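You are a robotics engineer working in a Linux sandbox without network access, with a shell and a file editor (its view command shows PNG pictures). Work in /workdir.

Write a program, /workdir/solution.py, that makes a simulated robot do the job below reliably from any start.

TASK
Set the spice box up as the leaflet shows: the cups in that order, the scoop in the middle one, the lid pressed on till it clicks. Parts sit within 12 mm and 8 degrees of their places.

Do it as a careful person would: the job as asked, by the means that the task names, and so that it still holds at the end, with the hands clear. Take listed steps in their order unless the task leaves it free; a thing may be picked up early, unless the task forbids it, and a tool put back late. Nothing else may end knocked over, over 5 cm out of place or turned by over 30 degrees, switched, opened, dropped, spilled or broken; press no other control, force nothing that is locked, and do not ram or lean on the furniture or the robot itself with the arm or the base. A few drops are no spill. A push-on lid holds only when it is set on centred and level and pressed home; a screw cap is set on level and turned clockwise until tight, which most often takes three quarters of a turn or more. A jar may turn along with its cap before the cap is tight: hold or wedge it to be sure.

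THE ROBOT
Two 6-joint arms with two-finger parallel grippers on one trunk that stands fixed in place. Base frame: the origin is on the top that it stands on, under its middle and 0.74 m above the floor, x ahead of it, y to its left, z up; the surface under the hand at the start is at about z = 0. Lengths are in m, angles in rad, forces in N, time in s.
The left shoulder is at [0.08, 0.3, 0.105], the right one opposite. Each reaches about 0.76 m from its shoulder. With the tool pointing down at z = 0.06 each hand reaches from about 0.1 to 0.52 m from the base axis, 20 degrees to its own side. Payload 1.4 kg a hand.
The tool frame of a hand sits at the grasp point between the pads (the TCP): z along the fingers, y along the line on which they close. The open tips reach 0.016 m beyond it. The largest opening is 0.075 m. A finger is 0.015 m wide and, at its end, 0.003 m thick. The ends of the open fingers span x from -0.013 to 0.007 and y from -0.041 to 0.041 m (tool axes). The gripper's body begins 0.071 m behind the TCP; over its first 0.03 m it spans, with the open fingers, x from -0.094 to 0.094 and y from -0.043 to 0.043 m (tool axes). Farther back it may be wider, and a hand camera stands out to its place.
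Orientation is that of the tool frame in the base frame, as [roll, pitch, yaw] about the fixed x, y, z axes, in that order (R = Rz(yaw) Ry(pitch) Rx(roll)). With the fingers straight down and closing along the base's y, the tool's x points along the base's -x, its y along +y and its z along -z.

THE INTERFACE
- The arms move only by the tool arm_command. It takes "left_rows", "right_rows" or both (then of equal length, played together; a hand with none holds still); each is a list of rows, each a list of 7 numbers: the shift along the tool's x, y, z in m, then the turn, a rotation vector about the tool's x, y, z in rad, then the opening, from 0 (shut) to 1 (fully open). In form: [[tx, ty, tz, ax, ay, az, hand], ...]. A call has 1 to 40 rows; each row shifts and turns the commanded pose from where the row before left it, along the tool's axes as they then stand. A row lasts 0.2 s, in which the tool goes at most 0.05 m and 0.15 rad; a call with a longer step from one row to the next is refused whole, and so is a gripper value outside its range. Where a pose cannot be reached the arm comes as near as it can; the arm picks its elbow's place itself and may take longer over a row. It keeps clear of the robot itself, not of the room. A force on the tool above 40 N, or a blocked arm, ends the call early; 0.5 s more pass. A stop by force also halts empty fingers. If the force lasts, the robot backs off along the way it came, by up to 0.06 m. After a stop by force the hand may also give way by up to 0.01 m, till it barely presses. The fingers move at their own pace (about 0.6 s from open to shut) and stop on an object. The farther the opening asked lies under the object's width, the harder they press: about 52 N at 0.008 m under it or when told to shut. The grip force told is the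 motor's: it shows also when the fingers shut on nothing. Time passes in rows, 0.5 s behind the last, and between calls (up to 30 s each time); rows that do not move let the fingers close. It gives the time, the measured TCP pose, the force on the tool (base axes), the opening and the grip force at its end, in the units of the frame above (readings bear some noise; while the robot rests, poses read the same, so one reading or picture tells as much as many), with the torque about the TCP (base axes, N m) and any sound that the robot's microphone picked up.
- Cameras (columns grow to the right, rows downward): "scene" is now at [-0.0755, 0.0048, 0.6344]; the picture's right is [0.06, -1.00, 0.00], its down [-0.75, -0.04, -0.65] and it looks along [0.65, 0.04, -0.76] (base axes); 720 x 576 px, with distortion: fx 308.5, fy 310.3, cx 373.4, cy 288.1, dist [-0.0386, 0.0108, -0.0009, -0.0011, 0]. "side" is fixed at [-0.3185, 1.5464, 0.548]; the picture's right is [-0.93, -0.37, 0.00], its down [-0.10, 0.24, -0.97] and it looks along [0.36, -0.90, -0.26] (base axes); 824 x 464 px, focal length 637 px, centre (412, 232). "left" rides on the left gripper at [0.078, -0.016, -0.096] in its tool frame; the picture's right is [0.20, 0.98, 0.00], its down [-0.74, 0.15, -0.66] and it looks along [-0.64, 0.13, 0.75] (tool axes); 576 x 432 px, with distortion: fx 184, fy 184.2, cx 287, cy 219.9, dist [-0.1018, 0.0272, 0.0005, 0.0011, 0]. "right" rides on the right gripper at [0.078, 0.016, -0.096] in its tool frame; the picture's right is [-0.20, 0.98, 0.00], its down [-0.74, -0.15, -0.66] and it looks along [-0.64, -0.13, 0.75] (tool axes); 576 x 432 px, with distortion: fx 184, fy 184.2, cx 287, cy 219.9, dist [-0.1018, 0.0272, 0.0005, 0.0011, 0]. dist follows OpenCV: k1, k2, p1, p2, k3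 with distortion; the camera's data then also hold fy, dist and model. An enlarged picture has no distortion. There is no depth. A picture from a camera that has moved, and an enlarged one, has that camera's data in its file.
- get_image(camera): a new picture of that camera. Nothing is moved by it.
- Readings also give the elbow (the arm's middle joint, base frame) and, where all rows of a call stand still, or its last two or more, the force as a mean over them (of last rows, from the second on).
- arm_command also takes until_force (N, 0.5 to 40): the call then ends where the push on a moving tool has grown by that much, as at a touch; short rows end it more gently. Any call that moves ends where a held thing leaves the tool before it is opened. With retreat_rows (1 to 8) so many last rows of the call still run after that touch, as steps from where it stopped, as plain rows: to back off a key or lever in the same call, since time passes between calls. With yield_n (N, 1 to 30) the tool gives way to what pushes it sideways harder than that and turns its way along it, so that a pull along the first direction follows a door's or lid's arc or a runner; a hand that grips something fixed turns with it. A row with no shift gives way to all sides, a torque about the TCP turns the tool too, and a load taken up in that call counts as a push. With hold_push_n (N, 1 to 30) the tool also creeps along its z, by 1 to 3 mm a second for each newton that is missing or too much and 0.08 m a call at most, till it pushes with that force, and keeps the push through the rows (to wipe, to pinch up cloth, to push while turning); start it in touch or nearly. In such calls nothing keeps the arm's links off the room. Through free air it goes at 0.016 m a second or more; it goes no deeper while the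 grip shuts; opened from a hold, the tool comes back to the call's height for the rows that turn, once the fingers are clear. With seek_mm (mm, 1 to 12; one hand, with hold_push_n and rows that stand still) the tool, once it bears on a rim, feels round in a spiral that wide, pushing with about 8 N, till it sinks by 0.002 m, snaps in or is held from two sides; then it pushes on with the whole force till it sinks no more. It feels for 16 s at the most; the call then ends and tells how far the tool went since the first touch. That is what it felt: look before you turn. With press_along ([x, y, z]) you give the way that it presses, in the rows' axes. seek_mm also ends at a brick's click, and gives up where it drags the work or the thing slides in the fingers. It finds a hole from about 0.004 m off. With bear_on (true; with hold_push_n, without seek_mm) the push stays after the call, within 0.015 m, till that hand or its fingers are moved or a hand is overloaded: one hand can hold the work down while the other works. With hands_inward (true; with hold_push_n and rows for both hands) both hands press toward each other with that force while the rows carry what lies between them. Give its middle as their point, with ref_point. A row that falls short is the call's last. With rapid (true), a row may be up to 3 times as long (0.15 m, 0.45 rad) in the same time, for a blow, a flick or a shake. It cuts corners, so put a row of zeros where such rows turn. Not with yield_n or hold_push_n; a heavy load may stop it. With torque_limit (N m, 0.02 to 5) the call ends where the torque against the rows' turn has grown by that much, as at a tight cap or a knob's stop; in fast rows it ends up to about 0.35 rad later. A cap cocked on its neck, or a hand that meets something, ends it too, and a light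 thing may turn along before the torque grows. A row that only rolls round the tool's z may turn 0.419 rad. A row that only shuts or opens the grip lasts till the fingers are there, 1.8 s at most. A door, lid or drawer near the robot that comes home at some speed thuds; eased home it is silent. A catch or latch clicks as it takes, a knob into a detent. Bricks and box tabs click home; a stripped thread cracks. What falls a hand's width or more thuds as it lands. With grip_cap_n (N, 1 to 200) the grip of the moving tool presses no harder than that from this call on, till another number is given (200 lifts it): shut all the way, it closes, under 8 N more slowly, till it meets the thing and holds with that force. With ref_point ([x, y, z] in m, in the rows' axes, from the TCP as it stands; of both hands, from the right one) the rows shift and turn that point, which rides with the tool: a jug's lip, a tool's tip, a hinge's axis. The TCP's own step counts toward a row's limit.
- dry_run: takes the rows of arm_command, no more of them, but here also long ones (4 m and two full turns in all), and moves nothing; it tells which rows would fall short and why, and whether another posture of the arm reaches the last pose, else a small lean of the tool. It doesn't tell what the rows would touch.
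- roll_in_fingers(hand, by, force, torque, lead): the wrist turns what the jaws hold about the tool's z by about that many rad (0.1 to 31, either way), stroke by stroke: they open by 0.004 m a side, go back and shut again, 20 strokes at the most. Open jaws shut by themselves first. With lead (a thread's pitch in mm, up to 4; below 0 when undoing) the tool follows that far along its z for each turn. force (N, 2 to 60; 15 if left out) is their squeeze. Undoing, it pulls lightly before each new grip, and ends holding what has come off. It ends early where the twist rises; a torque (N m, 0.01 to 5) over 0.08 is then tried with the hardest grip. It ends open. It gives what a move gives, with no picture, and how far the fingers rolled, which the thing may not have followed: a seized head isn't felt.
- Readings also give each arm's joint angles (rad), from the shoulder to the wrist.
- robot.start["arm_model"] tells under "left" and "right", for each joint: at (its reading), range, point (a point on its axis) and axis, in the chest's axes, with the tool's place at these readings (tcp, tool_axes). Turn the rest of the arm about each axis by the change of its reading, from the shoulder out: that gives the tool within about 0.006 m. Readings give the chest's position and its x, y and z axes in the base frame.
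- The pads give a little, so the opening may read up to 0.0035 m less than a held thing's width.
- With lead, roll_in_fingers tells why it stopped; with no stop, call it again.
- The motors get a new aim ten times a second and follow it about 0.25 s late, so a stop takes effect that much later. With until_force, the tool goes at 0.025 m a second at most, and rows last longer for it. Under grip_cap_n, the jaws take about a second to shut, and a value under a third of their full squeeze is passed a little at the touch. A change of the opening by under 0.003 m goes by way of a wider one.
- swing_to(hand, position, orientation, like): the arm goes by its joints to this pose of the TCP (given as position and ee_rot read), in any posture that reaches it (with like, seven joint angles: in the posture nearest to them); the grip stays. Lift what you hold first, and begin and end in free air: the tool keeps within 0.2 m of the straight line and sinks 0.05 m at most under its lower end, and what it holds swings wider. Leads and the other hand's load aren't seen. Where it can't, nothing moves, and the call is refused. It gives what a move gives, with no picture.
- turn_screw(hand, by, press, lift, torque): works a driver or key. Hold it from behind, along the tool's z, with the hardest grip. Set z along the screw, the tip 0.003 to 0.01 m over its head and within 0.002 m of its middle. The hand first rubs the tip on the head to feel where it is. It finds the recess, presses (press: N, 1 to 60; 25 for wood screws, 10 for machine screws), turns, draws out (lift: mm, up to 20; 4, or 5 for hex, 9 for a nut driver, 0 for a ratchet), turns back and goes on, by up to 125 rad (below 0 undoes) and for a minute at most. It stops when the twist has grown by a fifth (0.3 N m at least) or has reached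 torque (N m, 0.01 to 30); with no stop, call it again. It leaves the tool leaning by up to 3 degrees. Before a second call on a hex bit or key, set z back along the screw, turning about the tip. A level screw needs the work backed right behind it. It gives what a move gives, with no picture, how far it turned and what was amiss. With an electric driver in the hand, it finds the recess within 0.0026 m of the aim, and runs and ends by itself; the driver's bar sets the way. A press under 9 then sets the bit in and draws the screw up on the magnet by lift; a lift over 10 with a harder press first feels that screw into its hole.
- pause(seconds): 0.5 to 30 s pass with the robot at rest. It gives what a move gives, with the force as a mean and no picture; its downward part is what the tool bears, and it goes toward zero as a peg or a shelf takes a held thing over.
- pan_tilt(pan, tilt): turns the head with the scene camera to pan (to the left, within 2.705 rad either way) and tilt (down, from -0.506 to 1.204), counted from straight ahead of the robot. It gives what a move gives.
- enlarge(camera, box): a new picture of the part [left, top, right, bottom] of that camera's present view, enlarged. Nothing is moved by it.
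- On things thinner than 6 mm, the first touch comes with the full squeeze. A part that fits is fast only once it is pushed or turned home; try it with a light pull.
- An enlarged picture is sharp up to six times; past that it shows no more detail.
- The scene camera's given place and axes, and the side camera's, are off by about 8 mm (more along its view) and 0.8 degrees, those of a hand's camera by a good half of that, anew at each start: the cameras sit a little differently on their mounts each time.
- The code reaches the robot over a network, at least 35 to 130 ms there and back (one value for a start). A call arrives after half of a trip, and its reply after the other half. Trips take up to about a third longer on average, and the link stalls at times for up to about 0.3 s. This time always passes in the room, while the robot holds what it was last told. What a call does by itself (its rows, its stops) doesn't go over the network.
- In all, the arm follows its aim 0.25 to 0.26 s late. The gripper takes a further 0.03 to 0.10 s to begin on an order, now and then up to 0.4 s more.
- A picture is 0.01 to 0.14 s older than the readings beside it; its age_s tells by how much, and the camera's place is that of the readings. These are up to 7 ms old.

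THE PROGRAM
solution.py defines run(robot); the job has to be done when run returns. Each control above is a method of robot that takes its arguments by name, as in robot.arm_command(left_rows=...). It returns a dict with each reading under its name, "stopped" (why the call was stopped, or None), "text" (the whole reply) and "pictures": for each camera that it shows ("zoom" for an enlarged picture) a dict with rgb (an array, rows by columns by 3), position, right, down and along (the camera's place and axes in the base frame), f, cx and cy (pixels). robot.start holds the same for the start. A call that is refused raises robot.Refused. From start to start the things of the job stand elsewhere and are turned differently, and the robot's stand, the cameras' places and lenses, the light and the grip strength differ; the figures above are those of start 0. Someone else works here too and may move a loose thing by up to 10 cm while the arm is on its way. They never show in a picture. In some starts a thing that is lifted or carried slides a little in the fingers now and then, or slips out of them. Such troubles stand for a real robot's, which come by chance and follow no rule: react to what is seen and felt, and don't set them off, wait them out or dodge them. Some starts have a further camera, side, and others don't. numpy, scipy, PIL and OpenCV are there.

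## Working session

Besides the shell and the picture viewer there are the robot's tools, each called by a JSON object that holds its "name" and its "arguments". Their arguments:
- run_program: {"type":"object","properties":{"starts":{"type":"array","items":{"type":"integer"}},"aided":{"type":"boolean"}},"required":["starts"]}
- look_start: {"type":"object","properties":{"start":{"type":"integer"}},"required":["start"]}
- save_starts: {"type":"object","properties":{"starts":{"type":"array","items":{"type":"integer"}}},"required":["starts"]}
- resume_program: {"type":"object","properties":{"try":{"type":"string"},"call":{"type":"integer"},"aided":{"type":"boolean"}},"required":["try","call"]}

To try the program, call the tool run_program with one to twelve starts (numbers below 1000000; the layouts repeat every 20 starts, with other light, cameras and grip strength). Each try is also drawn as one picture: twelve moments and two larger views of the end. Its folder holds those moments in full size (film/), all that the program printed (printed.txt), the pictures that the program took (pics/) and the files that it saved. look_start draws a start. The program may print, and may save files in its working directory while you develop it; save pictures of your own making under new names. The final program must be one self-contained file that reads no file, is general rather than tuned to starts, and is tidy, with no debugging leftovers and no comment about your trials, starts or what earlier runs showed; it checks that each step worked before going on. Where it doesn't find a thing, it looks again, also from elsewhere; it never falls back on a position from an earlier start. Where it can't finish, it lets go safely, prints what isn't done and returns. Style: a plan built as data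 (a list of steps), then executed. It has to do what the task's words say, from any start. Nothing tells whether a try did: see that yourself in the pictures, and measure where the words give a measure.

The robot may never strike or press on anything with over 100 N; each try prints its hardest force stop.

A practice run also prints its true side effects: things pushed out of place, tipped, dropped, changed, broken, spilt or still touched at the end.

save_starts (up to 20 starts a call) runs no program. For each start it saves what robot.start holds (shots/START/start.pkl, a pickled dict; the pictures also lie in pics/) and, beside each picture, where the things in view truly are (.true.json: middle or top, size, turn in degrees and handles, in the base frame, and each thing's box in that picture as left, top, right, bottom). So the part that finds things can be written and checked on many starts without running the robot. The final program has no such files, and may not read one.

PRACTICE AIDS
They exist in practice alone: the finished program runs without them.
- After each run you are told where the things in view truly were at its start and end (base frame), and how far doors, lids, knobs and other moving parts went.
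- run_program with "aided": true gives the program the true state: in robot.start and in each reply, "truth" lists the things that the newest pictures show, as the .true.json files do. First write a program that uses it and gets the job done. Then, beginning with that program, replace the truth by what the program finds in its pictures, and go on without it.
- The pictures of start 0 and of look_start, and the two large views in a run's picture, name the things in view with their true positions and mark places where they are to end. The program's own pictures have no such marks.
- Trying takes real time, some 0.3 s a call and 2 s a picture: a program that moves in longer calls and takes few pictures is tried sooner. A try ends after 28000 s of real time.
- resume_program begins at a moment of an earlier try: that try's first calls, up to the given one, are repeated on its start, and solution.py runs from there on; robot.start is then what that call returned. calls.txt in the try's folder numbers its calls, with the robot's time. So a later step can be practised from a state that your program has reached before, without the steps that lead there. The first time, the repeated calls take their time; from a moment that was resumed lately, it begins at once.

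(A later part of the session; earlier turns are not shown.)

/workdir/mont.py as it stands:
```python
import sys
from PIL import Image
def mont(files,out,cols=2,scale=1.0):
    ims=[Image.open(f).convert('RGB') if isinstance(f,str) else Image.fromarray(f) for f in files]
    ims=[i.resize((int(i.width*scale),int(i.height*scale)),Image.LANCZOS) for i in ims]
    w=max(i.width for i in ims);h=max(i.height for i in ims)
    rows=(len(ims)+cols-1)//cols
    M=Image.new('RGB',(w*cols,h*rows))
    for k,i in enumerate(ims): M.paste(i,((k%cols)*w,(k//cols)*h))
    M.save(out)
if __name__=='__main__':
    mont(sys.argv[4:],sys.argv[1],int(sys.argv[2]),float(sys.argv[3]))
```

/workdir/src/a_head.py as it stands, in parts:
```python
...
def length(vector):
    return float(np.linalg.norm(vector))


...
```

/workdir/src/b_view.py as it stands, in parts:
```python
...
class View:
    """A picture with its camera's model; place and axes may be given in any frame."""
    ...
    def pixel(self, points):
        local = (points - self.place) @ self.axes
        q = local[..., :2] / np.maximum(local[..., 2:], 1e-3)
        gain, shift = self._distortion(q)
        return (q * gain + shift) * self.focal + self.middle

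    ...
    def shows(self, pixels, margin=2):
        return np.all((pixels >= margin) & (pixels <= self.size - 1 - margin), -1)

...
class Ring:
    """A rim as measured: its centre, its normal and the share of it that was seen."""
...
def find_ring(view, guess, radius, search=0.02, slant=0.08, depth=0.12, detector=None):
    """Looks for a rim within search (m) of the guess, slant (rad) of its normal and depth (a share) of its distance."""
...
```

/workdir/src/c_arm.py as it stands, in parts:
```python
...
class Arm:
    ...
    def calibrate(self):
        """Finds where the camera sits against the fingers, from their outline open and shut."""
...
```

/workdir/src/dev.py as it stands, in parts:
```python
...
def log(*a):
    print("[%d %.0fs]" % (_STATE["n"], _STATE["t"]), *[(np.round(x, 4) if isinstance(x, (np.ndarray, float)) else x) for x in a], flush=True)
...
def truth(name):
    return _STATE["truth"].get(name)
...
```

{"name": "run_program", "arguments": {"starts": [0,1,2,3,4,6,7,8,9,10], "aided": true}}

```text
start 0: the program ran to its end; ended at 18 s after 22 calls; force stops 0; side effects: none; picture: runs/007_start0/film.png
truly, at the start (base frame, m): round spice tin middle [0.354, -0.034, 0.025], turned -4.0 degrees; turmeric cup middle [0.578, 0.2, 0.021], turned -34.0 degrees; red chilli cup middle [0.416, 0.182, 0.025], turned 29.0 degrees; coconut cup middle [0.307, 0.278, 0.025], turned -102.0 degrees; mustard seed cup middle [0.283, 0.173, 0.025], turned 108.0 degrees; pink salt cup middle [0.43, 0.407, 0.021], turned -5.0 degrees; cardamom cup middle [0.176, 0.184, 0.021], turned 138.0 degrees; cumin cup middle [0.393, 0.281, 0.025], turned 33.0 degrees; spice scoop middle [0.221, -0.277, 0.008], turned 94.0 degrees;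 spice tin lid middle [0.378, -0.29, 0.023], turned -89.0 degrees; teal tray middle [0.361, -0.32, 0.006], turned -89.0 degrees; blue tray middle [0.369, 0.235, 0.006], turned -90.0 degrees; leaflet middle [0.64, -0.116, 0.133], turned -90.0 degrees; tea masala tin middle [0.429, 0.342, -0.281], turned -96.0 degrees; sev box middle [0.326, 0.342, -0.293], turned -87.0 degrees; pickle jar middle [0.429, 0.438, -0.28], turned -82.0 degrees
truly, at the end (base frame, m): round spice tin middle [0.354, -0.034, 0.025], turned -4.0 degrees; turmeric cup middle [0.578, 0.2, 0.021], turned -34.0 degrees; red chilli cup middle [0.416, 0.182, 0.025], turned 29.0 degrees; coconut cup middle [0.307, 0.278, 0.025], turned -102.0 degrees; mustard seed cup middle [0.283, 0.173, 0.025], turned 108.0 degrees; pink salt cup middle [0.43, 0.407, 0.021], turned -5.0 degrees; cardamom cup middle [0.176, 0.184, 0.021], turned 138.0 degrees; cumin cup middle [0.393, 0.281, 0.025], turned 33.0 degrees; spice scoop middle [0.221, -0.277, 0.008], turned 94.0 degrees; spice tin lid middle [0.378, -0.29, 0.023], turned -89.0 degrees; folded yellow t-shirt middle [0.183, -0.759, 0.03], turned -89.0 degrees; folded yellow t-shirt middle [0.187, -0.755, 0.01], turned -91.0 degrees
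[4 3s] calibrate left [ 6.7183 -2.7754 -3.4548  0.6942 -5.4316  1.1703] 0.9231
[8 6s] calibrate right [  0.2675  -1.6141  -6.8151   0.5142 -14.2176   1.8508] 0.9808
[10 12s] [-0.0296  0.5669  0.1981] [-0.0306  0.5649  0.2   ] [-1.894, -0.084, 0.0, 1.611, 1.262, 1.573, 0.002]
[12 17s] [-0.0297 -0.5669  0.2033] [-0.0306 -0.5651  0.2   ] [-1.895, -0.084, 0.0, 1.59, 1.278, 1.571, 0.0]

start 1: the program ran to its end; ended at 18 s after 22 calls; force stops 0; side effects: none; picture: runs/007_start1/film.png
truly, at the start (base frame, m): round spice tin middle [0.292, -0.061, 0.025], turned -97.0 degrees; turmeric cup middle [0.312, 0.252, 0.025], turned 2.0 degrees; red chilli cup middle [0.452, 0.157, 0.025], turned 139.0 degrees; coconut cup middle [0.273, 0.336, 0.025], turned 21.0 degrees; mustard seed cup middle [0.162, 0.208, 0.021], turned -69.0 degrees; pink salt cup middle [0.537, 0.24, 0.021], turned -91.0 degrees; cardamom cup middle [0.335, 0.141, 0.025], turned 132.0 degrees; cumin cup middle [0.446, 0.252, 0.025], turned 64.0 degrees; spice scoop middle [0.249, -0.338, 0.008], turned 52.0 degrees; spice tin lid middle [0.406, -0.292, 0.023], turned -89.0 degrees; teal tray middle [0.388, -0.322, 0.006], turned -89.0 degrees; blue tray middle [0.369, 0.235, 0.006], turned -90.0 degrees; leaflet middle [0.64, -0.031, 0.133], turned -90.0 degrees; sev box middle [0.326, 0.342, -0.293], turned -87.0 degrees; pickle jar middle [0.429, 0.438, -0.28], turned -82.0 degrees
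truly, at the end (base frame, m): round spice tin middle [0.292, -0.061, 0.025], turned -97.0 degrees; turmeric cup middle [0.312, 0.252, 0.025], turned 2.0 degrees; red chilli cup middle [0.452, 0.157, 0.025], turned 139.0 degrees; coconut cup middle [0.273, 0.336, 0.025], turned 21.0 degrees; mustard seed cup middle [0.162, 0.208, 0.021], turned -69.0 degrees; pink salt cup middle [0.537, 0.24, 0.021], turned -91.0 degrees; cardamom cup middle [0.335, 0.141, 0.025], turned 132.0 degrees; cumin cup middle [0.446, 0.252, 0.025], turned 64.0 degrees; spice scoop middle [0.249, -0.338, 0.008], turned 52.0 degrees; spice tin lid middle [0.406, -0.292, 0.023], turned -89.0 degrees; folded yellow t-shirt middle [0.183, -0.759, 0.03], turned -89.0 degrees; folded yellow t-shirt middle [0.187, -0.755, 0.01], turned -91.0 degrees
[4 2s] calibrate left [  1.8882  -0.6331  -3.6515   0.9956 -11.3724   4.976 ] 0.9327
[8 5s] calibrate right [ -4.379    3.8284  -4.2565  -1.1593 -15.4218  -1.4452] 0.9712
[10 11s] [-0.0304  0.5643  0.1986] [-0.0305  0.5649  0.2   ] [-1.901, -0.093, 0.0, 1.616, 1.265, 1.569, 0.002]
[12 17s] [-0.0311 -0.565   0.2003] [-0.0305 -0.5651  0.2   ] [-1.902, -0.087, 0.0, 1.604, 1.271, 1.569, -0.003]

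start 2: the program ran to its end; ended at 19 s after 22 calls; force stops 0; side effects: none; picture: runs/007_start2/film.png
truly, at the start (base frame, m): round spice tin middle [0.373, 0.037, 0.025], turned -88.0 degrees; turmeric cup middle [0.237, 0.537, 0.021], turned 144.0 degrees; red chilli cup middle [0.606, 0.316, 0.021], turned -6.0 degrees; coconut cup middle [0.174, 0.357, 0.021], turned -167.0 degrees; mustard seed cup middle [0.442, 0.505, 0.021], turned 114.0 degrees; pink salt cup middle [0.165, 0.263, 0.021], turned -129.0 degrees; cardamom cup middle [0.189, 0.148, 0.021], turned 71.0 degrees; cumin cup middle [0.372, 0.269, 0.025], turned 105.0 degrees; spice scoop middle [0.221, -0.164, 0.006], turned 8.0 degrees; spice tin lid middle [0.396, -0.207, 0.023], turned -91.0 degrees; teal tray middle [0.378, -0.237, 0.006], turned -91.0 degrees; blue tray middle [0.369, 0.335, 0.006], turned -90.0 degrees; blue basket middle [0.414, -0.688, 0.018], turned 0.0 degrees; leaflet middle [0.641, 0.04, 0.133], turned -92.0 degrees; folded yellow t-shirt middle [0.187, -0.655, 0.01], turned -91.0 degrees; folded yellow t-shirt middle [0.183, -0.659, 0.03], turned -89.0 degrees
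truly, at the end (base frame, m): round spice tin middle [0.373, 0.037, 0.025], turned -88.0 degrees; turmeric cup middle [0.237, 0.537, 0.021], turned 144.0 degrees; red chilli cup middle [0.606, 0.316, 0.021], turned -6.0 degrees; coconut cup middle [0.174, 0.357, 0.021], turned -167.0 degrees; mustard seed cup middle [0.442, 0.505, 0.021], turned 114.0 degrees; pink salt cup middle [0.165, 0.263, 0.021], turned -129.0 degrees; cardamom cup middle [0.189, 0.148, 0.021], turned 71.0 degrees; cumin cup middle [0.372, 0.269, 0.025], turned 105.0 degrees; spice scoop middle [0.221, -0.164, 0.006], turned 8.0 degrees; spice tin lid middle [0.396, -0.207, 0.023], turned -91.0 degrees; folded yellow t-shirt middle [0.183, -0.659, 0.03], turned -89.0 degrees; folded yellow t-shirt middle [0.187, -0.655, 0.01], turned -91.0 degrees
[4 3s] calibrate left [  3.0967   2.6602  -4.5719  -5.3482 -14.0763  -4.8987] 0.8942
[8 5s] calibrate right [  4.3792  -2.7079 -12.524    3.1654  -7.7113   6.6397] 0.8846
[10 12s] [-0.0299  0.564   0.1994] [-0.0305  0.5649  0.2   ] [-1.899, -0.089, 0.0, 1.609, 1.272, 1.571, 0.003]
[12 18s] [-0.0306 -0.5646  0.1992] [-0.0305 -0.5651  0.2   ] [-1.902, -0.087, 0.0, 1.611, 1.269, 1.567, -0.003]

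start 3: the program ran to its end; ended at 18 s after 22 calls; force stops 0; side effects: none; picture: runs/007_start3/film.png
truly, at the start (base frame, m): round spice tin middle [0.363, 0.008, 0.025], turned 9.0 degrees; turmeric cup middle [0.189, 0.137, 0.021], turned -30.0 degrees; red chilli cup middle [0.357, 0.47, 0.021], turned -16.0 degrees; coconut cup middle [0.414, 0.237, 0.025], turned 96.0 degrees; mustard seed cup middle [0.204, 0.038, 0.021], turned -83.0 degrees; pink salt cup middle [0.216, 0.33, 0.021], turned 100.0 degrees; cardamom cup middle [0.16, 0.235, 0.021], turned -18.0 degrees; cumin cup middle [0.391, 0.315, 0.025], turned -175.0 degrees; spice scoop middle [0.164, -0.219, 0.006], turned 155.0 degrees; spice tin lid middle [0.41, -0.232, 0.023], turned -90.0 degrees; blue tray middle [0.38, 0.28, 0.006], turned -88.0 degrees; teal tray middle [0.392, -0.262, 0.006], turned -90.0 degrees; leaflet middle [0.648, 0.007, 0.133], turned -91.0 degrees
truly, at the end (base frame, m): round spice tin middle [0.363, 0.008, 0.025], turned 9.0 degrees; turmeric cup middle [0.189, 0.137, 0.021], turned -30.0 degrees; red chilli cup middle [0.357, 0.47, 0.021], turned -16.0 degrees; coconut cup middle [0.414, 0.237, 0.025], turned 96.0 degrees; mustard seed cup middle [0.204, 0.038, 0.021], turned -83.0 degrees; pink salt cup middle [0.216, 0.33, 0.021], turned 100.0 degrees; cardamom cup middle [0.16, 0.235, 0.021], turned -18.0 degrees; cumin cup middle [0.391, 0.315, 0.025], turned -175.0 degrees; spice scoop middle [0.164, -0.219, 0.006], turned 155.0 degrees; spice tin lid middle [0.41, -0.232, 0.023], turned -90.0 degrees; folded yellow t-shirt middle [0.183, -0.709, 0.03], turned -89.0 degrees; folded yellow t-shirt middle [0.187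, -0.705, 0.01], turned -91.0 degrees
[4 2s] calibrate left [ 2.8048  0.8207 -5.1241 -8.7955 -6.8099 -3.7238] 0.9519
[8 5s] calibrate right [  3.1241  -0.3087   0.1254   1.4847 -11.6553   0.4945] 0.9712
[10 11s] [-0.0318  0.5643  0.2002] [-0.0305  0.5649  0.2   ] [-1.906, -0.087, 0.0, 1.604, 1.274, 1.569, -0.003]
[12 17s] [-0.0315 -0.5642  0.198 ] [-0.0305 -0.5651  0.2   ] [-1.906, -0.087, 0.0, 1.614, 1.267, 1.566, -0.005]

start 4: the program ran to its end; ended at 18 s after 22 calls; force stops 0; side effects: none; picture: runs/007_start4/film.png
truly, at the start (base frame, m): round spice tin middle [0.368, -0.155, 0.025], turned -96.0 degrees; turmeric cup middle [0.102, 0.126, 0.021], turned -134.0 degrees; red chilli cup middle [0.591, 0.155, 0.021], turned 140.0 degrees; coconut cup middle [0.372, 0.093, 0.025], turned 113.0 degrees; mustard seed cup middle [0.155, 0.025, 0.021], turned 175.0 degrees; pink salt cup middle [0.414, 0.211, 0.025], turned 112.0 degrees; cardamom cup middle [0.316, 0.234, 0.025], turned 4.0 degrees; cumin cup middle [0.196, 0.128, 0.021], turned -141.0 degrees; spice scoop middle [0.171, -0.233, 0.006], turned -110.0 degrees; spice tin lid middle [0.359, -0.395, 0.023], turned -166.0 degrees; teal tray middle [0.385, -0.429, 0.006], turned -83.0 degrees; blue tray middle [0.369, 0.135, 0.006], turned -90.0 degrees; leaflet middle [0.652, -0.125, 0.133], turned -90.0 degrees
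truly, at the end (base frame, m): round spice tin middle [0.368, -0.155, 0.025], turned -96.0 degrees; turmeric cup middle [0.102, 0.126, 0.021], turned -134.0 degrees; red chilli cup middle [0.591, 0.155, 0.021], turned 140.0 degrees; coconut cup middle [0.372, 0.093, 0.025], turned 113.0 degrees; mustard seed cup middle [0.155, 0.025, 0.021], turned 175.0 degrees; pink salt cup middle [0.414, 0.211, 0.025], turned 112.0 degrees; cardamom cup middle [0.316, 0.234, 0.025], turned 4.0 degrees; cumin cup middle [0.196, 0.128, 0.021], turned -141.0 degrees; spice scoop middle [0.171, -0.233, 0.006], turned -110.0 degrees; spice tin lid middle [0.359, -0.395, 0.023], turned -166.0 degrees; folded yellow t-shirt middle [0.183, -0.859, 0.03], turned -89.0 degrees; folded yellow t-shirt middle [0.187, -0.855, 0.01], turned -91.0 degrees
[4 2s] calibrate left [  7.2067   2.9881  -3.7286  -6.0226 -10.1807  -4.7072] 0.9808
[8 6s] calibrate right [ -3.5563  -2.25    -1.9175   2.0481 -19.7417   9.789 ] 0.9808
[10 11s] [-0.0296  0.5641  0.1992] [-0.0305  0.5651  0.2   ] [-1.899, -0.093, 0.0, 1.613, 1.269, 1.569, 0.0]
[12 17s] [-0.03   -0.565   0.1991] [-0.0305 -0.5649  0.2   ] [-1.899, -0.089, 0.0, 1.611, 1.267, 1.569, -0.002]

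start 6: the program ran to its end; ended at 17 s after 22 calls; force stops 0; side effects: none; picture: runs/007_start6/film.png
truly, at the start (base frame, m): round spice tin middle [0.379, -0.055, 0.025], turned -176.0 degrees; turmeric cup middle [0.61, 0.298, 0.021], turned 131.0 degrees; red chilli cup middle [0.422, 0.442, 0.021], turned -61.0 degrees; coconut cup middle [0.364, 0.19, 0.025], turned 12.0 degrees; mustard seed cup middle [0.203, 0.216, 0.021], turned -179.0 degrees; pink salt cup middle [0.462, 0.144, 0.025], turned 177.0 degrees; cardamom cup middle [0.194, 0.094, 0.021], turned -71.0 degrees; cumin cup middle [0.373, 0.302, 0.025], turned 26.0 degrees; spice scoop middle [0.154, -0.162, 0.006], turned 82.0 degrees; spice tin lid middle [0.411, -0.363, 0.023], turned 165.0 degrees; blue tray middle [0.369, 0.235, 0.006], turned -90.0 degrees; teal tray middle [0.378, -0.339, 0.006], turned -84.0 degrees; leaflet middle [0.639, 0.007, 0.133], turned -91.0 degrees; tea masala tin middle [0.429, 0.342, -0.281], turned -96.0 degrees
truly, at the end (base frame, m): round spice tin middle [0.379, -0.055, 0.025], turned -176.0 degrees; turmeric cup middle [0.61, 0.298, 0.021], turned 131.0 degrees; red chilli cup middle [0.422, 0.442, 0.021], turned -61.0 degrees; coconut cup middle [0.364, 0.19, 0.025], turned 12.0 degrees; mustard seed cup middle [0.203, 0.216, 0.021], turned -179.0 degrees; pink salt cup middle [0.462, 0.144, 0.025], turned 177.0 degrees; cardamom cup middle [0.194, 0.094, 0.021], turned -71.0 degrees; cumin cup middle [0.373, 0.302, 0.025], turned 26.0 degrees; spice scoop middle [0.154, -0.162, 0.006], turned 82.0 degrees; spice tin lid middle [0.411, -0.363, 0.023], turned 165.0 degrees; folded yellow t-shirt middle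 [0.183, -0.759, 0.03], turned -89.0 degrees; folded yellow t-shirt middle [0.187, -0.755, 0.01], turned -91.0 degrees
[4 3s] calibrate left [ -5.2054   0.9296  -1.9261  -3.4258 -16.4472 -11.8266] 0.9904
[8 5s] calibrate right [ -2.8811  -1.9837  -4.6635  -0.4177 -19.3836   1.0414] 1.0
[10 11s] [-0.0298  0.5661  0.1998] [-0.0305  0.5649  0.2   ] [-1.897, -0.086, 0.0, 1.606, 1.271, 1.567, -0.002]
[12 17s] [-0.0311 -0.5642  0.199 ] [-0.0305 -0.5651  0.2   ] [-1.901, -0.089, 0.0, 1.611, 1.269, 1.573, -0.002]

start 7: the program ran to its end; ended at 18 s after 22 calls; force stops 0; side effects: none; picture: runs/007_start7/film.png
truly, at the start (base frame, m): round spice tin middle [0.367, 0.073, 0.025], turned -95.0 degrees; turmeric cup middle [0.197, 0.176, 0.021], turned 115.0 degrees; red chilli cup middle [0.44, 0.27, 0.025], turned -176.0 degrees; coconut cup middle [0.162, 0.003, 0.021], turned -47.0 degrees; mustard seed cup middle [0.286, 0.379, 0.025], turned -90.0 degrees; pink salt cup middle [0.153, 0.344, 0.021], turned 13.0 degrees; cardamom cup middle [0.547, 0.335, 0.021], turned 153.0 degrees; cumin cup middle [0.37, 0.438, 0.025], turned 15.0 degrees; spice scoop middle [0.29, -0.321, 0.018], turned 93.0 degrees; spice tin lid middle [0.34, -0.159, 0.023], turned -94.0 degrees; blue tray middle [0.369, 0.335, 0.006], turned -90.0 degrees; teal tray middle [0.369, -0.19, 0.006], turned -91.0 degrees; leaflet middle [0.633, 0.064, 0.133], turned -91.0 degrees; blue basket middle [0.414, -0.688, 0.018], turned 0.0 degrees; folded yellow t-shirt middle [0.187, -0.655, 0.01], turned -91.0 degrees; folded yellow t-shirt middle [0.183, -0.659, 0.03], turned -89.0 degrees
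truly, at the end (base frame, m): round spice tin middle [0.367, 0.073, 0.025], turned -95.0 degrees; turmeric cup middle [0.197, 0.176, 0.021], turned 115.0 degrees; red chilli cup middle [0.44, 0.27, 0.025], turned -176.0 degrees; coconut cup middle [0.162, 0.003, 0.021], turned -47.0 degrees; mustard seed cup middle [0.286, 0.379, 0.025], turned -90.0 degrees; pink salt cup middle [0.153, 0.344, 0.021], turned 13.0 degrees; cardamom cup middle [0.547, 0.335, 0.021], turned 153.0 degrees; cumin cup middle [0.37, 0.438, 0.025], turned 15.0 degrees; spice scoop middle [0.29, -0.321, 0.018], turned 93.0 degrees; spice tin lid middle [0.34, -0.159, 0.023], turned -94.0 degrees; folded yellow t-shirt middle [0.183, -0.659, 0.03], turned -89.0 degrees; folded yellow t-shirt middle [0.187, -0.655, 0.01], turned -91.0 degrees
[4 3s] calibrate left [ 0.3492 -3.5816 -7.334   1.1605 -9.8676  4.5825] 0.7885
[8 5s] calibrate right [-3.4097 -3.5189  3.7125  4.2288 -8.8449 -7.9137] 0.9808
[10 11s] [-0.0304  0.5633  0.1993] [-0.0304  0.5649  0.2   ] [-1.902, -0.089, 0.0, 1.609, 1.276, 1.567, -0.002]
[12 17s] [-0.0301 -0.5647  0.1995] [-0.0304 -0.5651  0.2   ] [-1.901, -0.093, 0.0, 1.613, 1.267, 1.569, -0.002]

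start 8: the program ran to its end; ended at 17 s after 22 calls; force stops 0; side effects: none; picture: runs/007_start8/film.png
truly, at the start (base frame, m): round spice tin middle [0.345, -0.274, 0.025], turned -90.0 degrees; turmeric cup middle [0.402, 0.215, 0.021], turned 44.0 degrees; red chilli cup middle [0.323, 0.105, 0.025], turned -178.0 degrees; coconut cup middle [0.176, -0.086, 0.021], turned -17.0 degrees; mustard seed cup middle [0.546, 0.073, 0.021], turned -165.0 degrees; pink salt cup middle [0.447, 0.021, 0.025], turned 93.0 degrees; cardamom cup middle [0.118, 0.025, 0.021], turned -24.0 degrees; cumin cup middle [0.459, -0.068, 0.025], turned 162.0 degrees; spice scoop middle [0.157, -0.503, 0.006], turned -179.0 degrees; spice tin lid middle [0.385, -0.536, 0.023], turned 2.0 degrees; leaflet middle [0.637, -0.296, 0.133], turned -92.0 degrees; teal tray middle [0.372, -0.535, 0.006], turned -90.0 degrees; blue tray middle [0.369, 0.035, 0.006], turned -90.0 degrees
truly, at the end (base frame, m): round spice tin middle [0.345, -0.274, 0.025], turned -90.0 degrees; turmeric cup middle [0.402, 0.215, 0.021], turned 44.0 degrees; red chilli cup middle [0.323, 0.105, 0.025], turned -178.0 degrees; coconut cup middle [0.176, -0.086, 0.021], turned -17.0 degrees; mustard seed cup middle [0.546, 0.073, 0.021], turned -165.0 degrees; pink salt cup middle [0.447, 0.021, 0.025], turned 93.0 degrees; cardamom cup middle [0.118, 0.025, 0.021], turned -24.0 degrees; cumin cup middle [0.459, -0.068, 0.025], turned 162.0 degrees; spice scoop middle [0.157, -0.503, 0.006], turned -179.0 degrees; spice tin lid middle [0.385, -0.536, 0.023], turned 2.0 degrees; teal tray middle [0.372, -0.535, 0.006], turned -90.0 degrees
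[4 2s] calibrate left [ 0.1379  2.5094 -5.5725  0.8904 -8.5522 -6.3411] 1.0
[8 5s] calibrate right [ 4.7096 -1.11   -6.9362  2.2714 -9.9919  5.3372] 0.9327
[10 11s] [-0.0297  0.5638  0.1977] [-0.0306  0.5651  0.2   ] [-1.899, -0.093, 0.0, 1.621, 1.264, 1.569, 0.002]
[12 16s] [-0.0303 -0.5644  0.1995] [-0.0306 -0.5649  0.2   ] [-1.899, -0.091, 0.0, 1.609, 1.271, 1.573, 0.0]

start 9: the program ran to its end; ended at 18 s after 22 calls; force stops 0; side effects: none; picture: runs/007_start9/film.png
truly, at the start (base frame, m): round spice tin middle [0.323, -0.035, 0.025], turned 178.0 degrees; turmeric cup middle [0.466, 0.3, 0.025], turned 134.0 degrees; red chilli cup middle [0.468, 0.156, 0.025], turned 157.0 degrees; coconut cup middle [0.328, 0.145, 0.025], turned -115.0 degrees; mustard seed cup middle [0.294, 0.228, 0.025], turned 171.0 degrees; pink salt cup middle [0.362, 0.42, 0.021], turned 148.0 degrees; cardamom cup middle [0.173, 0.19, 0.021], turned 124.0 degrees; cumin cup middle [0.476, 0.025, 0.021], turned 32.0 degrees; spice scoop middle [0.197, -0.216, 0.006], turned 105.0 degrees; spice tin lid middle [0.382, -0.265, 0.023], turned -89.0 degrees; teal tray middle [0.365, -0.295, 0.006], turned -89.0 degrees; blue tray middle [0.369, 0.235, 0.006], turned -90.0 degrees; leaflet middle [0.634, 0.008, 0.133], turned -90.0 degrees
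truly, at the end (base frame, m): round spice tin middle [0.323, -0.035, 0.025], turned 178.0 degrees; turmeric cup middle [0.466, 0.3, 0.025], turned 134.0 degrees; red chilli cup middle [0.468, 0.156, 0.025], turned 157.0 degrees; coconut cup middle [0.328, 0.145, 0.025], turned -115.0 degrees; mustard seed cup middle [0.294, 0.228, 0.025], turned 171.0 degrees; pink salt cup middle [0.362, 0.42, 0.021], turned 148.0 degrees; cardamom cup middle [0.173, 0.19, 0.021], turned 124.0 degrees; cumin cup middle [0.476, 0.025, 0.021], turned 32.0 degrees; spice scoop middle [0.197, -0.216, 0.006], turned 105.0 degrees; spice tin lid middle [0.382, -0.265, 0.023], turned -89.0 degrees; folded yellow t-shirt middle [0.183, -0.759, 0.03], turned -89.0 degrees; folded yellow t-shirt middle [0.187, -0.755, 0.01], turned -91.0 degrees
[4 3s] calibrate left [-0.4954  6.5858 -1.0863 -4.5518 -6.3403 -6.1739] 0.9231
[8 6s] calibrate right [ 0.3696 -1.656  -4.2694  3.8011 -9.6361 10.1433] 0.9712
[10 11s] [-0.0304  0.5659  0.1998] [-0.0306  0.5651  0.2   ] [-1.899, -0.089, 0.0, 1.607, 1.267, 1.571, -0.002]
[12 17s] [-0.0302 -0.565   0.1989] [-0.0306 -0.5649  0.2   ] [-1.901, -0.089, 0.0, 1.613, 1.267, 1.567, -0.005]

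start 10: the program ran to its end; ended at 17 s after 22 calls; force stops 0; side effects: none; picture: runs/007_start10/film.png
truly, at the start (base frame, m): round spice tin middle [0.397, -0.224, 0.025], turned -93.0 degrees; turmeric cup middle [0.567, 0.0, 0.021], turned -93.0 degrees; red chilli cup middle [0.179, -0.137, 0.021], turned 65.0 degrees; coconut cup middle [0.442, -0.054, 0.025], turned 116.0 degrees; mustard seed cup middle [0.286, -0.039, 0.025], turned -99.0 degrees; pink salt cup middle [0.466, 0.077, 0.025], turned -90.0 degrees; cardamom cup middle [0.139, 0.052, 0.021], turned -54.0 degrees; cumin cup middle [0.369, 0.035, 0.025], turned -90.0 degrees; spice scoop middle [0.251, -0.606, 0.011], turned 165.0 degrees; spice tin lid middle [0.384, -0.464, 0.023], turned -86.0 degrees; leaflet middle [0.629, -0.269, 0.133], turned -88.0 degrees; teal tray middle [0.368, -0.495, 0.006], turned -86.0 degrees; blue tray middle [0.369, 0.035, 0.006], turned -90.0 degrees
truly, at the end (base frame, m): round spice tin middle [0.397, -0.224, 0.025], turned -93.0 degrees; turmeric cup middle [0.567, 0.0, 0.021], turned -93.0 degrees; red chilli cup middle [0.179, -0.137, 0.021], turned 65.0 degrees; coconut cup middle [0.442, -0.054, 0.025], turned 116.0 degrees; mustard seed cup middle [0.286, -0.039, 0.025], turned -99.0 degrees; pink salt cup middle [0.466, 0.077, 0.025], turned -90.0 degrees; cardamom cup middle [0.139, 0.052, 0.021], turned -54.0 degrees; cumin cup middle [0.369, 0.035, 0.025], turned -90.0 degrees; spice scoop middle [0.251, -0.606, 0.011], turned 165.0 degrees; spice tin lid middle [0.384, -0.464, 0.023], turned -86.0 degrees
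[4 2s] calibrate left [  1.9031   4.0963  -1.4382 -15.5644 -13.4914  -4.8906] 1.0
[8 5s] calibrate right [ -4.6759  -5.6921  -1.648    0.5982 -13.2199  -2.2561] 0.8942
[10 11s] [-0.0294  0.5661  0.1988] [-0.0306  0.5652  0.2   ] [-1.895, -0.086, 0.0, 1.609, 1.267, 1.569, 0.0]
[12 16s] [-0.0306 -0.5636  0.2004] [-0.0306 -0.5648  0.2   ] [-1.904, -0.093, 0.0, 1.607, 1.272, 1.566, -0.007]
```

```bash
cd /workdir
python3 mont.py pics/a.png 3 0.8 runs/007_start{2,7,8,10,3,0}/pics/013_scene.png; python3 mont.py pics/b.png 4 0.55 runs/007_start{0,1,2,3,4,7,8,10}/pics/022_zoom.png  runs/007_start{0,4,7,10}/pics/021_zoom.png
```

```text
Traceback (most recent call last):
  File "/workdir/mont.py", line 12, in <module>
    mont(sys.argv[4:],sys.argv[1],int(sys.argv[2]),float(sys.argv[3]))
    ~~~~^^^^^^^^^^^^^^^^^^^^^^^^^^^^^^^^^^^^^^^^^^^^^^^^^^^^^^^^^^^^^^
  File "/workdir/mont.py", line 4, in mont
    ims=[Image.open(f).convert('RGB') if isinstance(f,str) else Image.fromarray(f) for f in files]
         ~~~~~~~~~~^^^
    fp = builtins.open(filename, "rb")
FileNotFoundError: [Errno 2] No such file or directory: 'runs/007_start2/pics/013_scene.png'
```

View /workdir/pics/a.png

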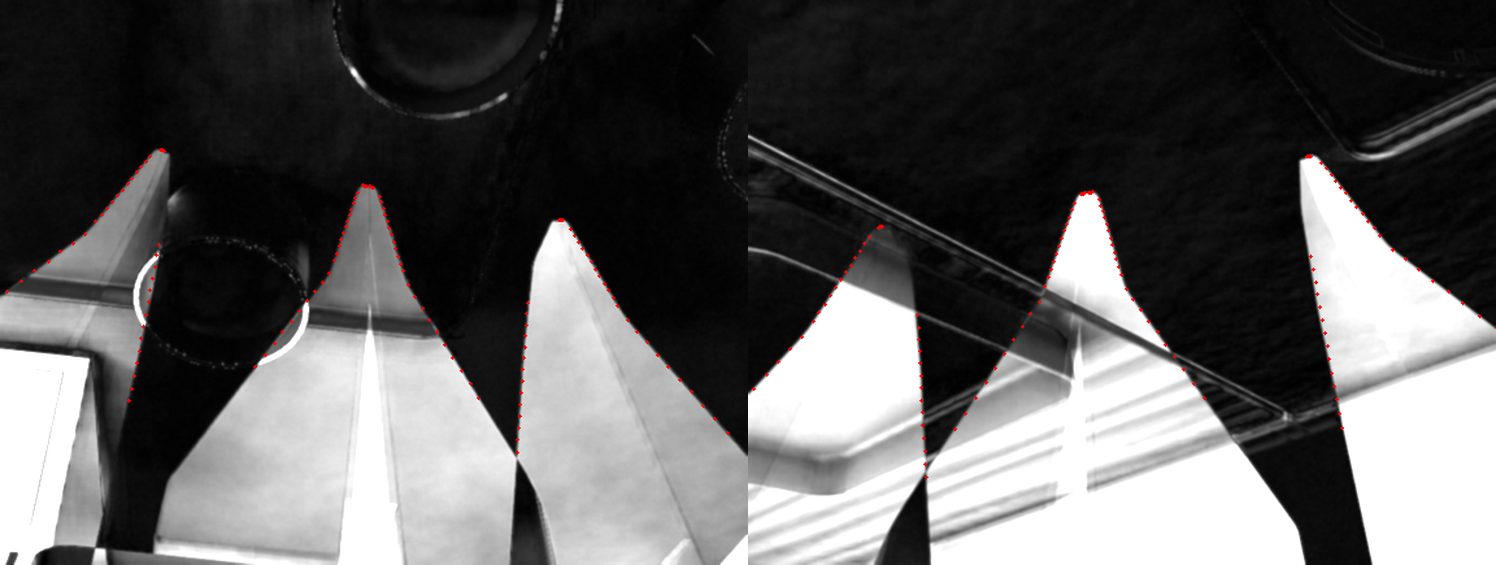

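View /workdir/pics/b.png

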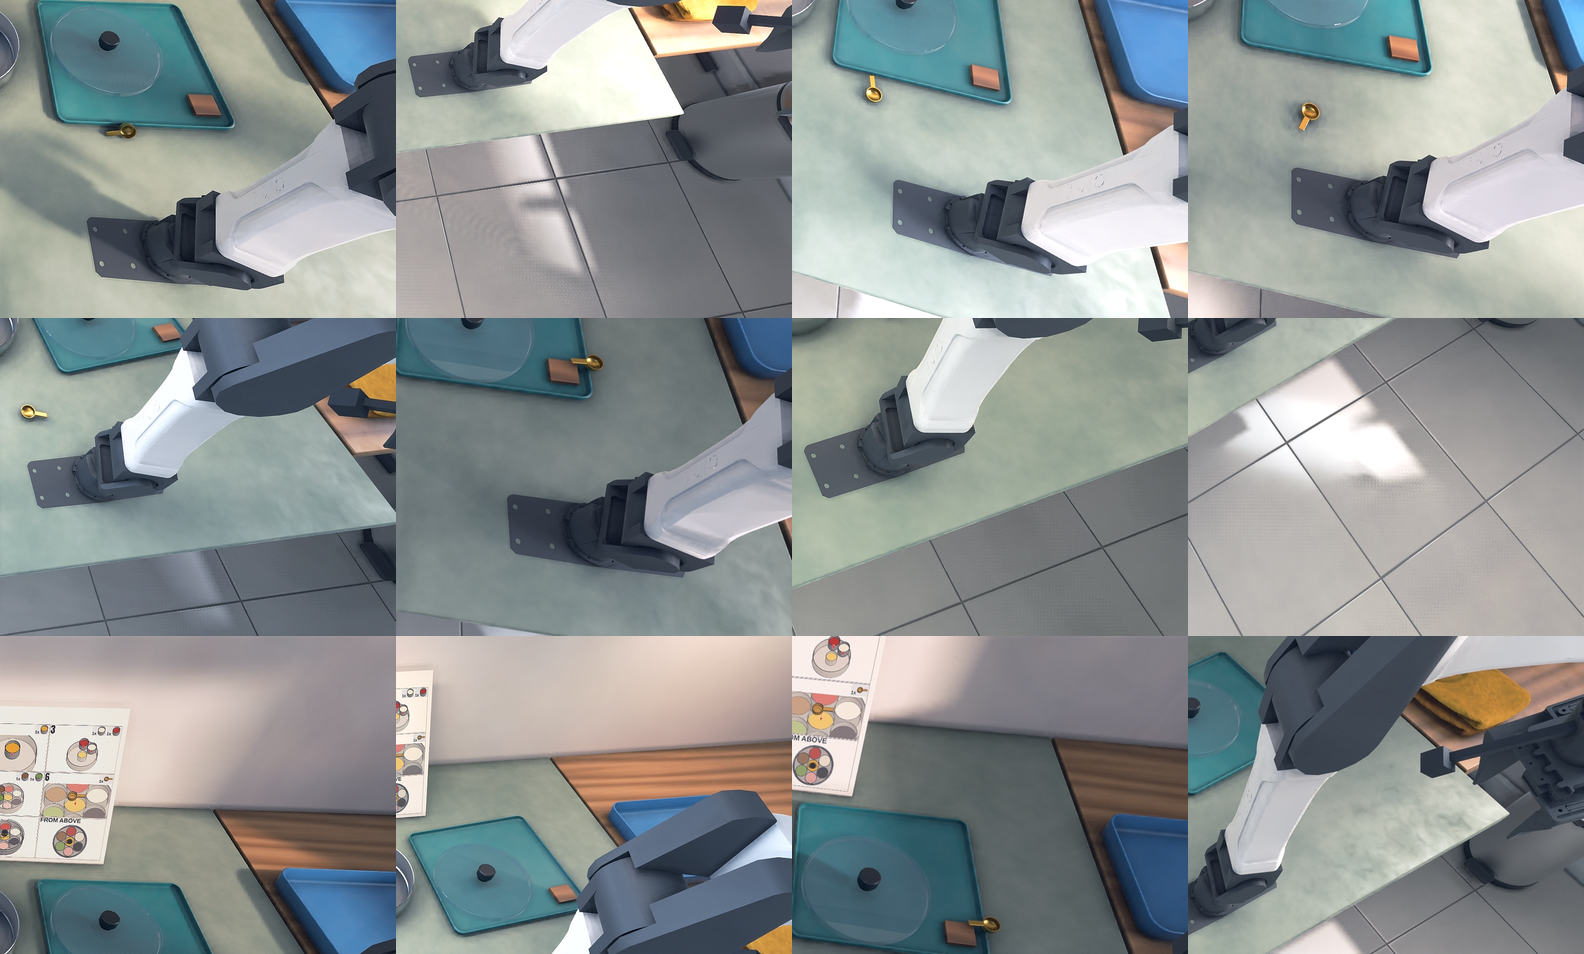

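```bash
cd /workdir; cat > load.py <<'EOF'
import pickle,glob,os,re,numpy as np
from PIL import Image
from mont import mont
def load(d):
    L=pickle.load(open(d+'/log.pkl','rb'))
    files=sorted((f for f in glob.glob(d+'/pics/*.png') if not os.path.basename(f).startswith('000_')),key=lambda f:int(os.path.basename(f).split('_')[0]))
    k=0; pics={}
    for c,p in L[0][2]['pictures'].items():
        if os.path.exists(f'{d}/pics/000_{c}.png'): p['rgb']=np.array(Image.open(f'{d}/pics/000_{c}.png').convert('RGB'))
    for i,(n,kw,r) in enumerate(L):
        if i==0: continue
        for c,p in r['pictures'].items():
            if k<len(files): pics[i]=Lazy(p,files[k]); k+=1
    return L,pics
class Lazy(dict):
    def __init__(s,p,f): super().__init__(p); s.file=f
    def __getitem__(s,k):
        if k=='rgb': return np.array(Image.open(s.file).convert('RGB'))
        return super().__getitem__(k)
def tr(L,i=0):
    T={}
    for e in L[:i+1]:
        for t in e[2].get('truth',[]): T[t['name']]=t
    return T
EOF
python3 -c "
from load import *
D={s:load(f'runs/007_start{s}') for s in (0,1,2,3,4,6,7,8,9,10)}
print(list(D[0][1]))
mont([D[s][1][13]['rgb'] for s in (2,7,8,10,3,0)],'pics/a.png',3,0.8)
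mont([D[s][1][22]['rgb'] for s in (0,1,2,3,4,7,8,10)]+[D[s][1][21]['rgb'] for s in (0,4,7,10)],'pics/b.png',4,0.55)
"
```

```text
[2, 4, 6, 8, 13, 14, 15, 16, 17, 18, 19, 20, 21, 22]
```

View /workdir/pics/a.png

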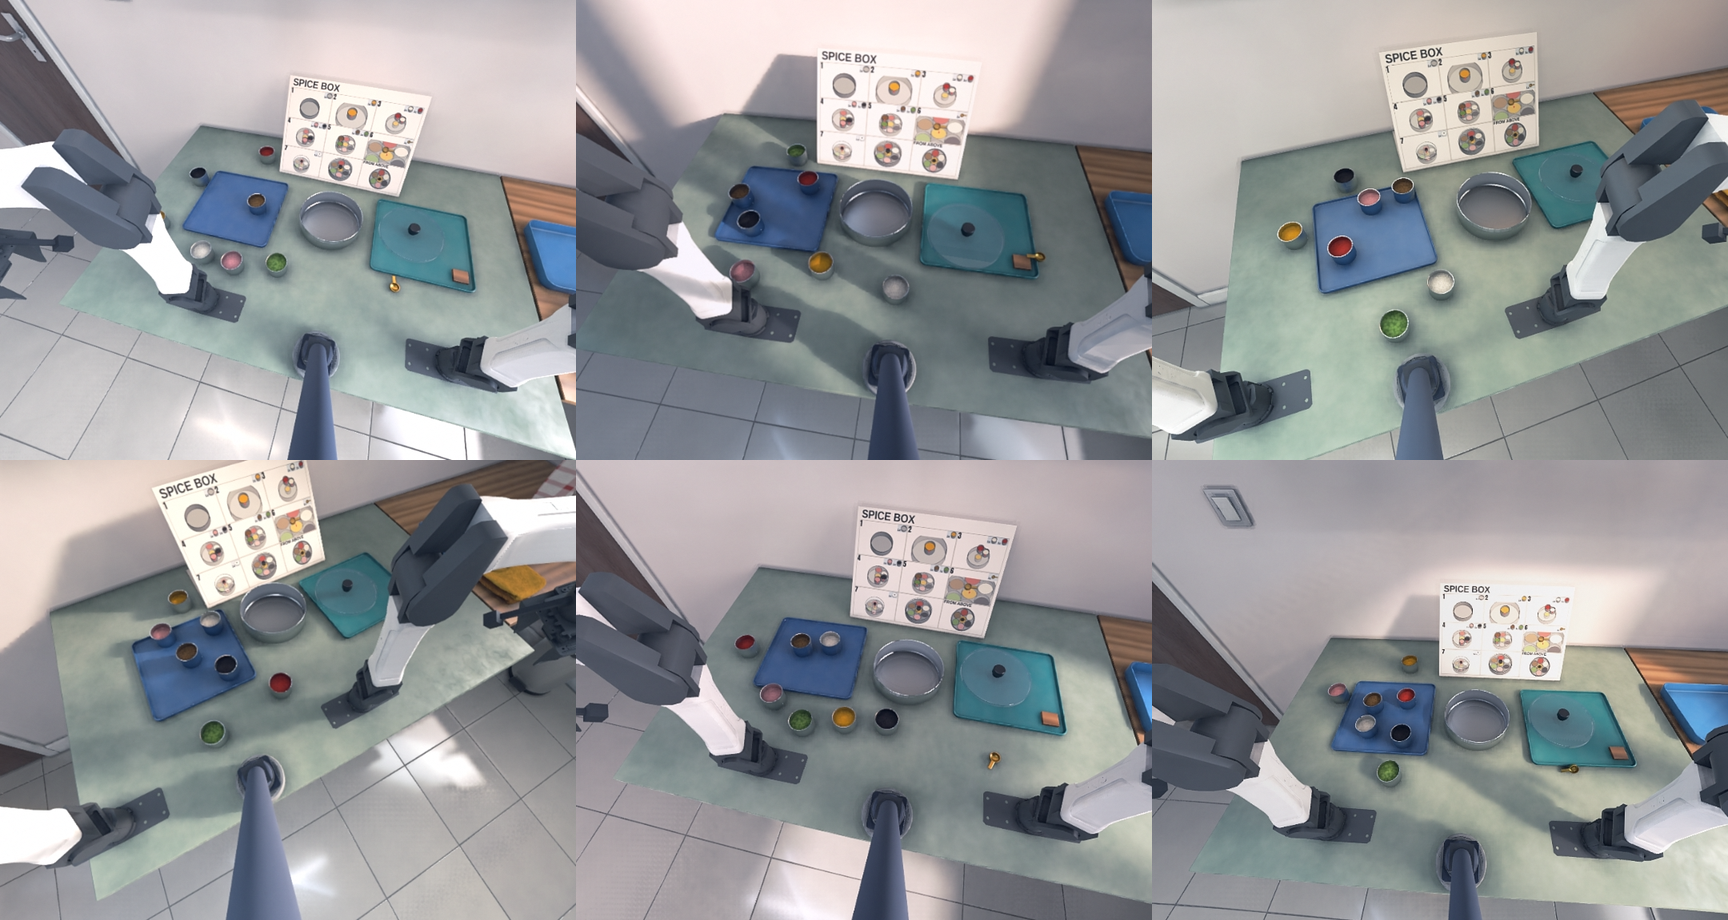

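View /workdir/pics/b.png

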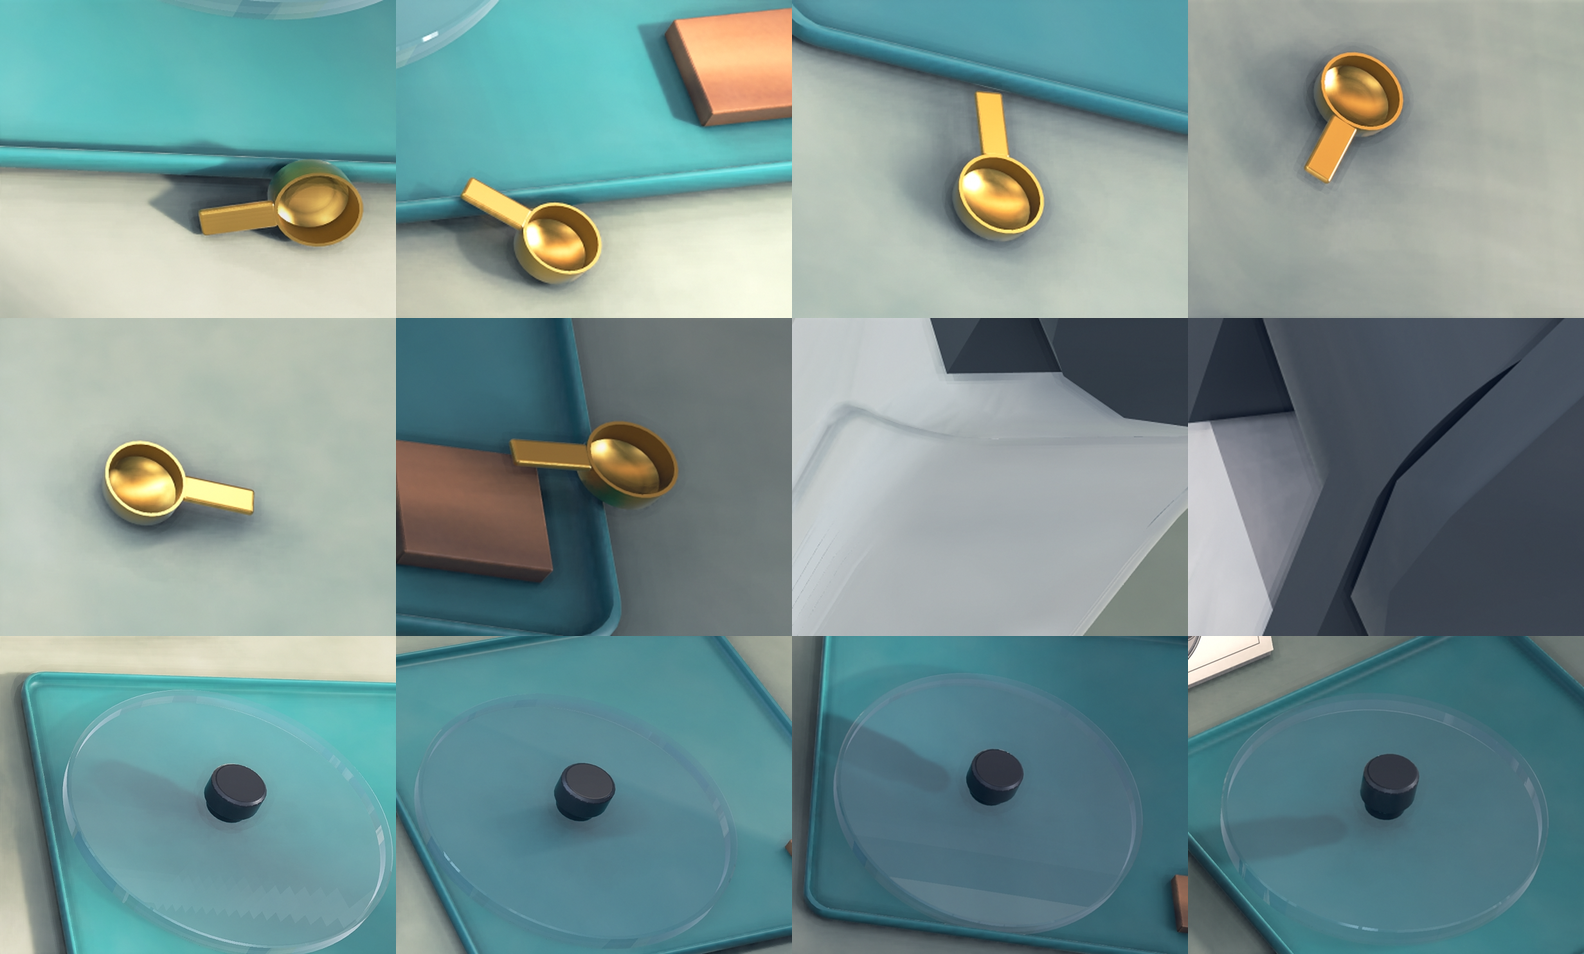

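```bash
cd /workdir; cat > lib.py <<'EOF'
import glob
for _f in sorted(glob.glob('/workdir/src/[a-h]_*.py')): exec(compile(open(_f).read(),_f,'exec'))
np.set_printoptions(precision=4, suppress=True, linewidth=200)
def log(*a): print(*[(np.round(x, 4) if isinstance(x, (np.ndarray, float)) else x) for x in a])
from load import *
EOF
cat > t4.py <<'EOF'
from lib import *
import json
cols={}
for s in (0,1,2,3,4,6,7,8,9,10):
    L,P=load(f'runs/007_start{s}'); T=tr(L,22)
    v=View(P[20]); c=np.array(T['round spice tin']['centre'])+[0,0,.025]
    r=find_ring(v,Ring(c),0.0905,0.03,0.02,0.0)
    rt=length(c-v.place)/length(r.centre-v.place)*.0905
    rs=[];seen=[]
    raw=View(P[13])
    g=np.stack(np.meshgrid(np.arange(.08,.5,.01),np.arange(-.2,.1,.01),[0.]),-1).reshape(-1,3)
    for n,t in T.items():
        if 'cup' not in n: continue
        cc=np.array(t['centre'])+[0,0,.021]
        for k in range(14,20):
            w=View(P[k])
            if w.shows(w.pixel(cc),50):
                q=find_ring(w,Ring(cc),0.0271,0.025,0.005,0.0)
                if q.seen>0.5:
                    rs.append(length(cc-w.place)/length(q.centre-w.place)*.0271); seen.append(q.seen)
                break
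    print(s,'tin',(r.centre-c)*1000,np.degrees(r.normal[:2]),round(r.seen,2),round(rt*1000,2),'cups',np.round(np.array(rs)*1000,2),np.round(seen,2), round(np.median(rs)/rt,4))
EOF
python3 t4.py
```

```text
0 tin [-17.1418 -12.7559   8.8589] [-0.1307  0.4115] 0.97 92.59 cups [28.09 27.96 27.7  28.07 27.84 28.09 27.91] [0.72 1.   1.   1.   0.94 0.95 1.  ] 0.302
1 tin [-11.5425  19.5763  -8.1622] [ 0.1436 -1.5155] 0.92 90.61 cups [27.41 27.37 27.24 27.4  27.4  27.32 27.39] [1.   1.   1.   1.   0.78 1.   1.  ] 0.3023
2 tin [-7.0322  2.0523  5.3354] [-0.3373 -0.0198] 0.95 91.56 cups [27.71 27.3  27.63 27.44 27.59 27.49] [0.78 0.9  0.95 0.91 0.96 1.  ] 0.3008
3 tin [10.063  11.8214 -3.5446] [-0.5233 -0.4766] 0.86 89.4 cups [26.99 27.11 26.73 26.98 26.92 26.97 27.  ] [0.95 0.98 0.89 0.96 1.   1.   1.  ] 0.3019
4 tin [-0.7983  6.6779 -8.0851] [0.0766 0.2213] 0.62 89.95 cups [26.98 27.17 26.69 27.05 26.93 27.04 26.94] [0.9  0.94 0.85 0.9  0.98 1.   1.  ] 0.3
6 tin [  1.2637 -11.6326  -0.9459] [-0.3019 -0.0349] 0.93 90.19 cups [27.31 27.36 26.92 27.21 27.07 27.2  27.24] [0.75 1.   0.84 1.   0.96 1.   1.  ] 0.3017
7 tin [  9.8629  -3.5246 -10.7748] [-0.4446  0.0487] 0.76 88.78 cups [26.82 26.87 26.59 26.93 26.84 27.06 27.01] [1.   0.99 0.91 1.   0.69 0.76 0.92] 0.3026
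8 tin [ 5.5226  1.3097 -3.9045] [ 0.0471 -0.1694] 0.91 89.83 cups [26.99 26.93 26.79 27.16 26.82 26.91 26.97] [1.   1.   0.78 0.77 1.   0.88 1.  ] 0.2998
9 tin [  4.9371 -13.7907   1.4797] [-1.0304  0.5866] 0.8 90.17 cups [27.41 27.3  27.18 27.41 27.41 27.38 27.31] [1.   1.   1.   0.82 1.   1.   0.92] 0.3036
10 tin [-3.7717  3.3376  3.841 ] [-0.0165 -0.4751] 0.9 91.21 cups [27.49 27.49 26.99 27.48 27.37 27.49 27.38] [0.88 0.84 0.72 1.   1.   0.97 1.  ] 0.3013
```

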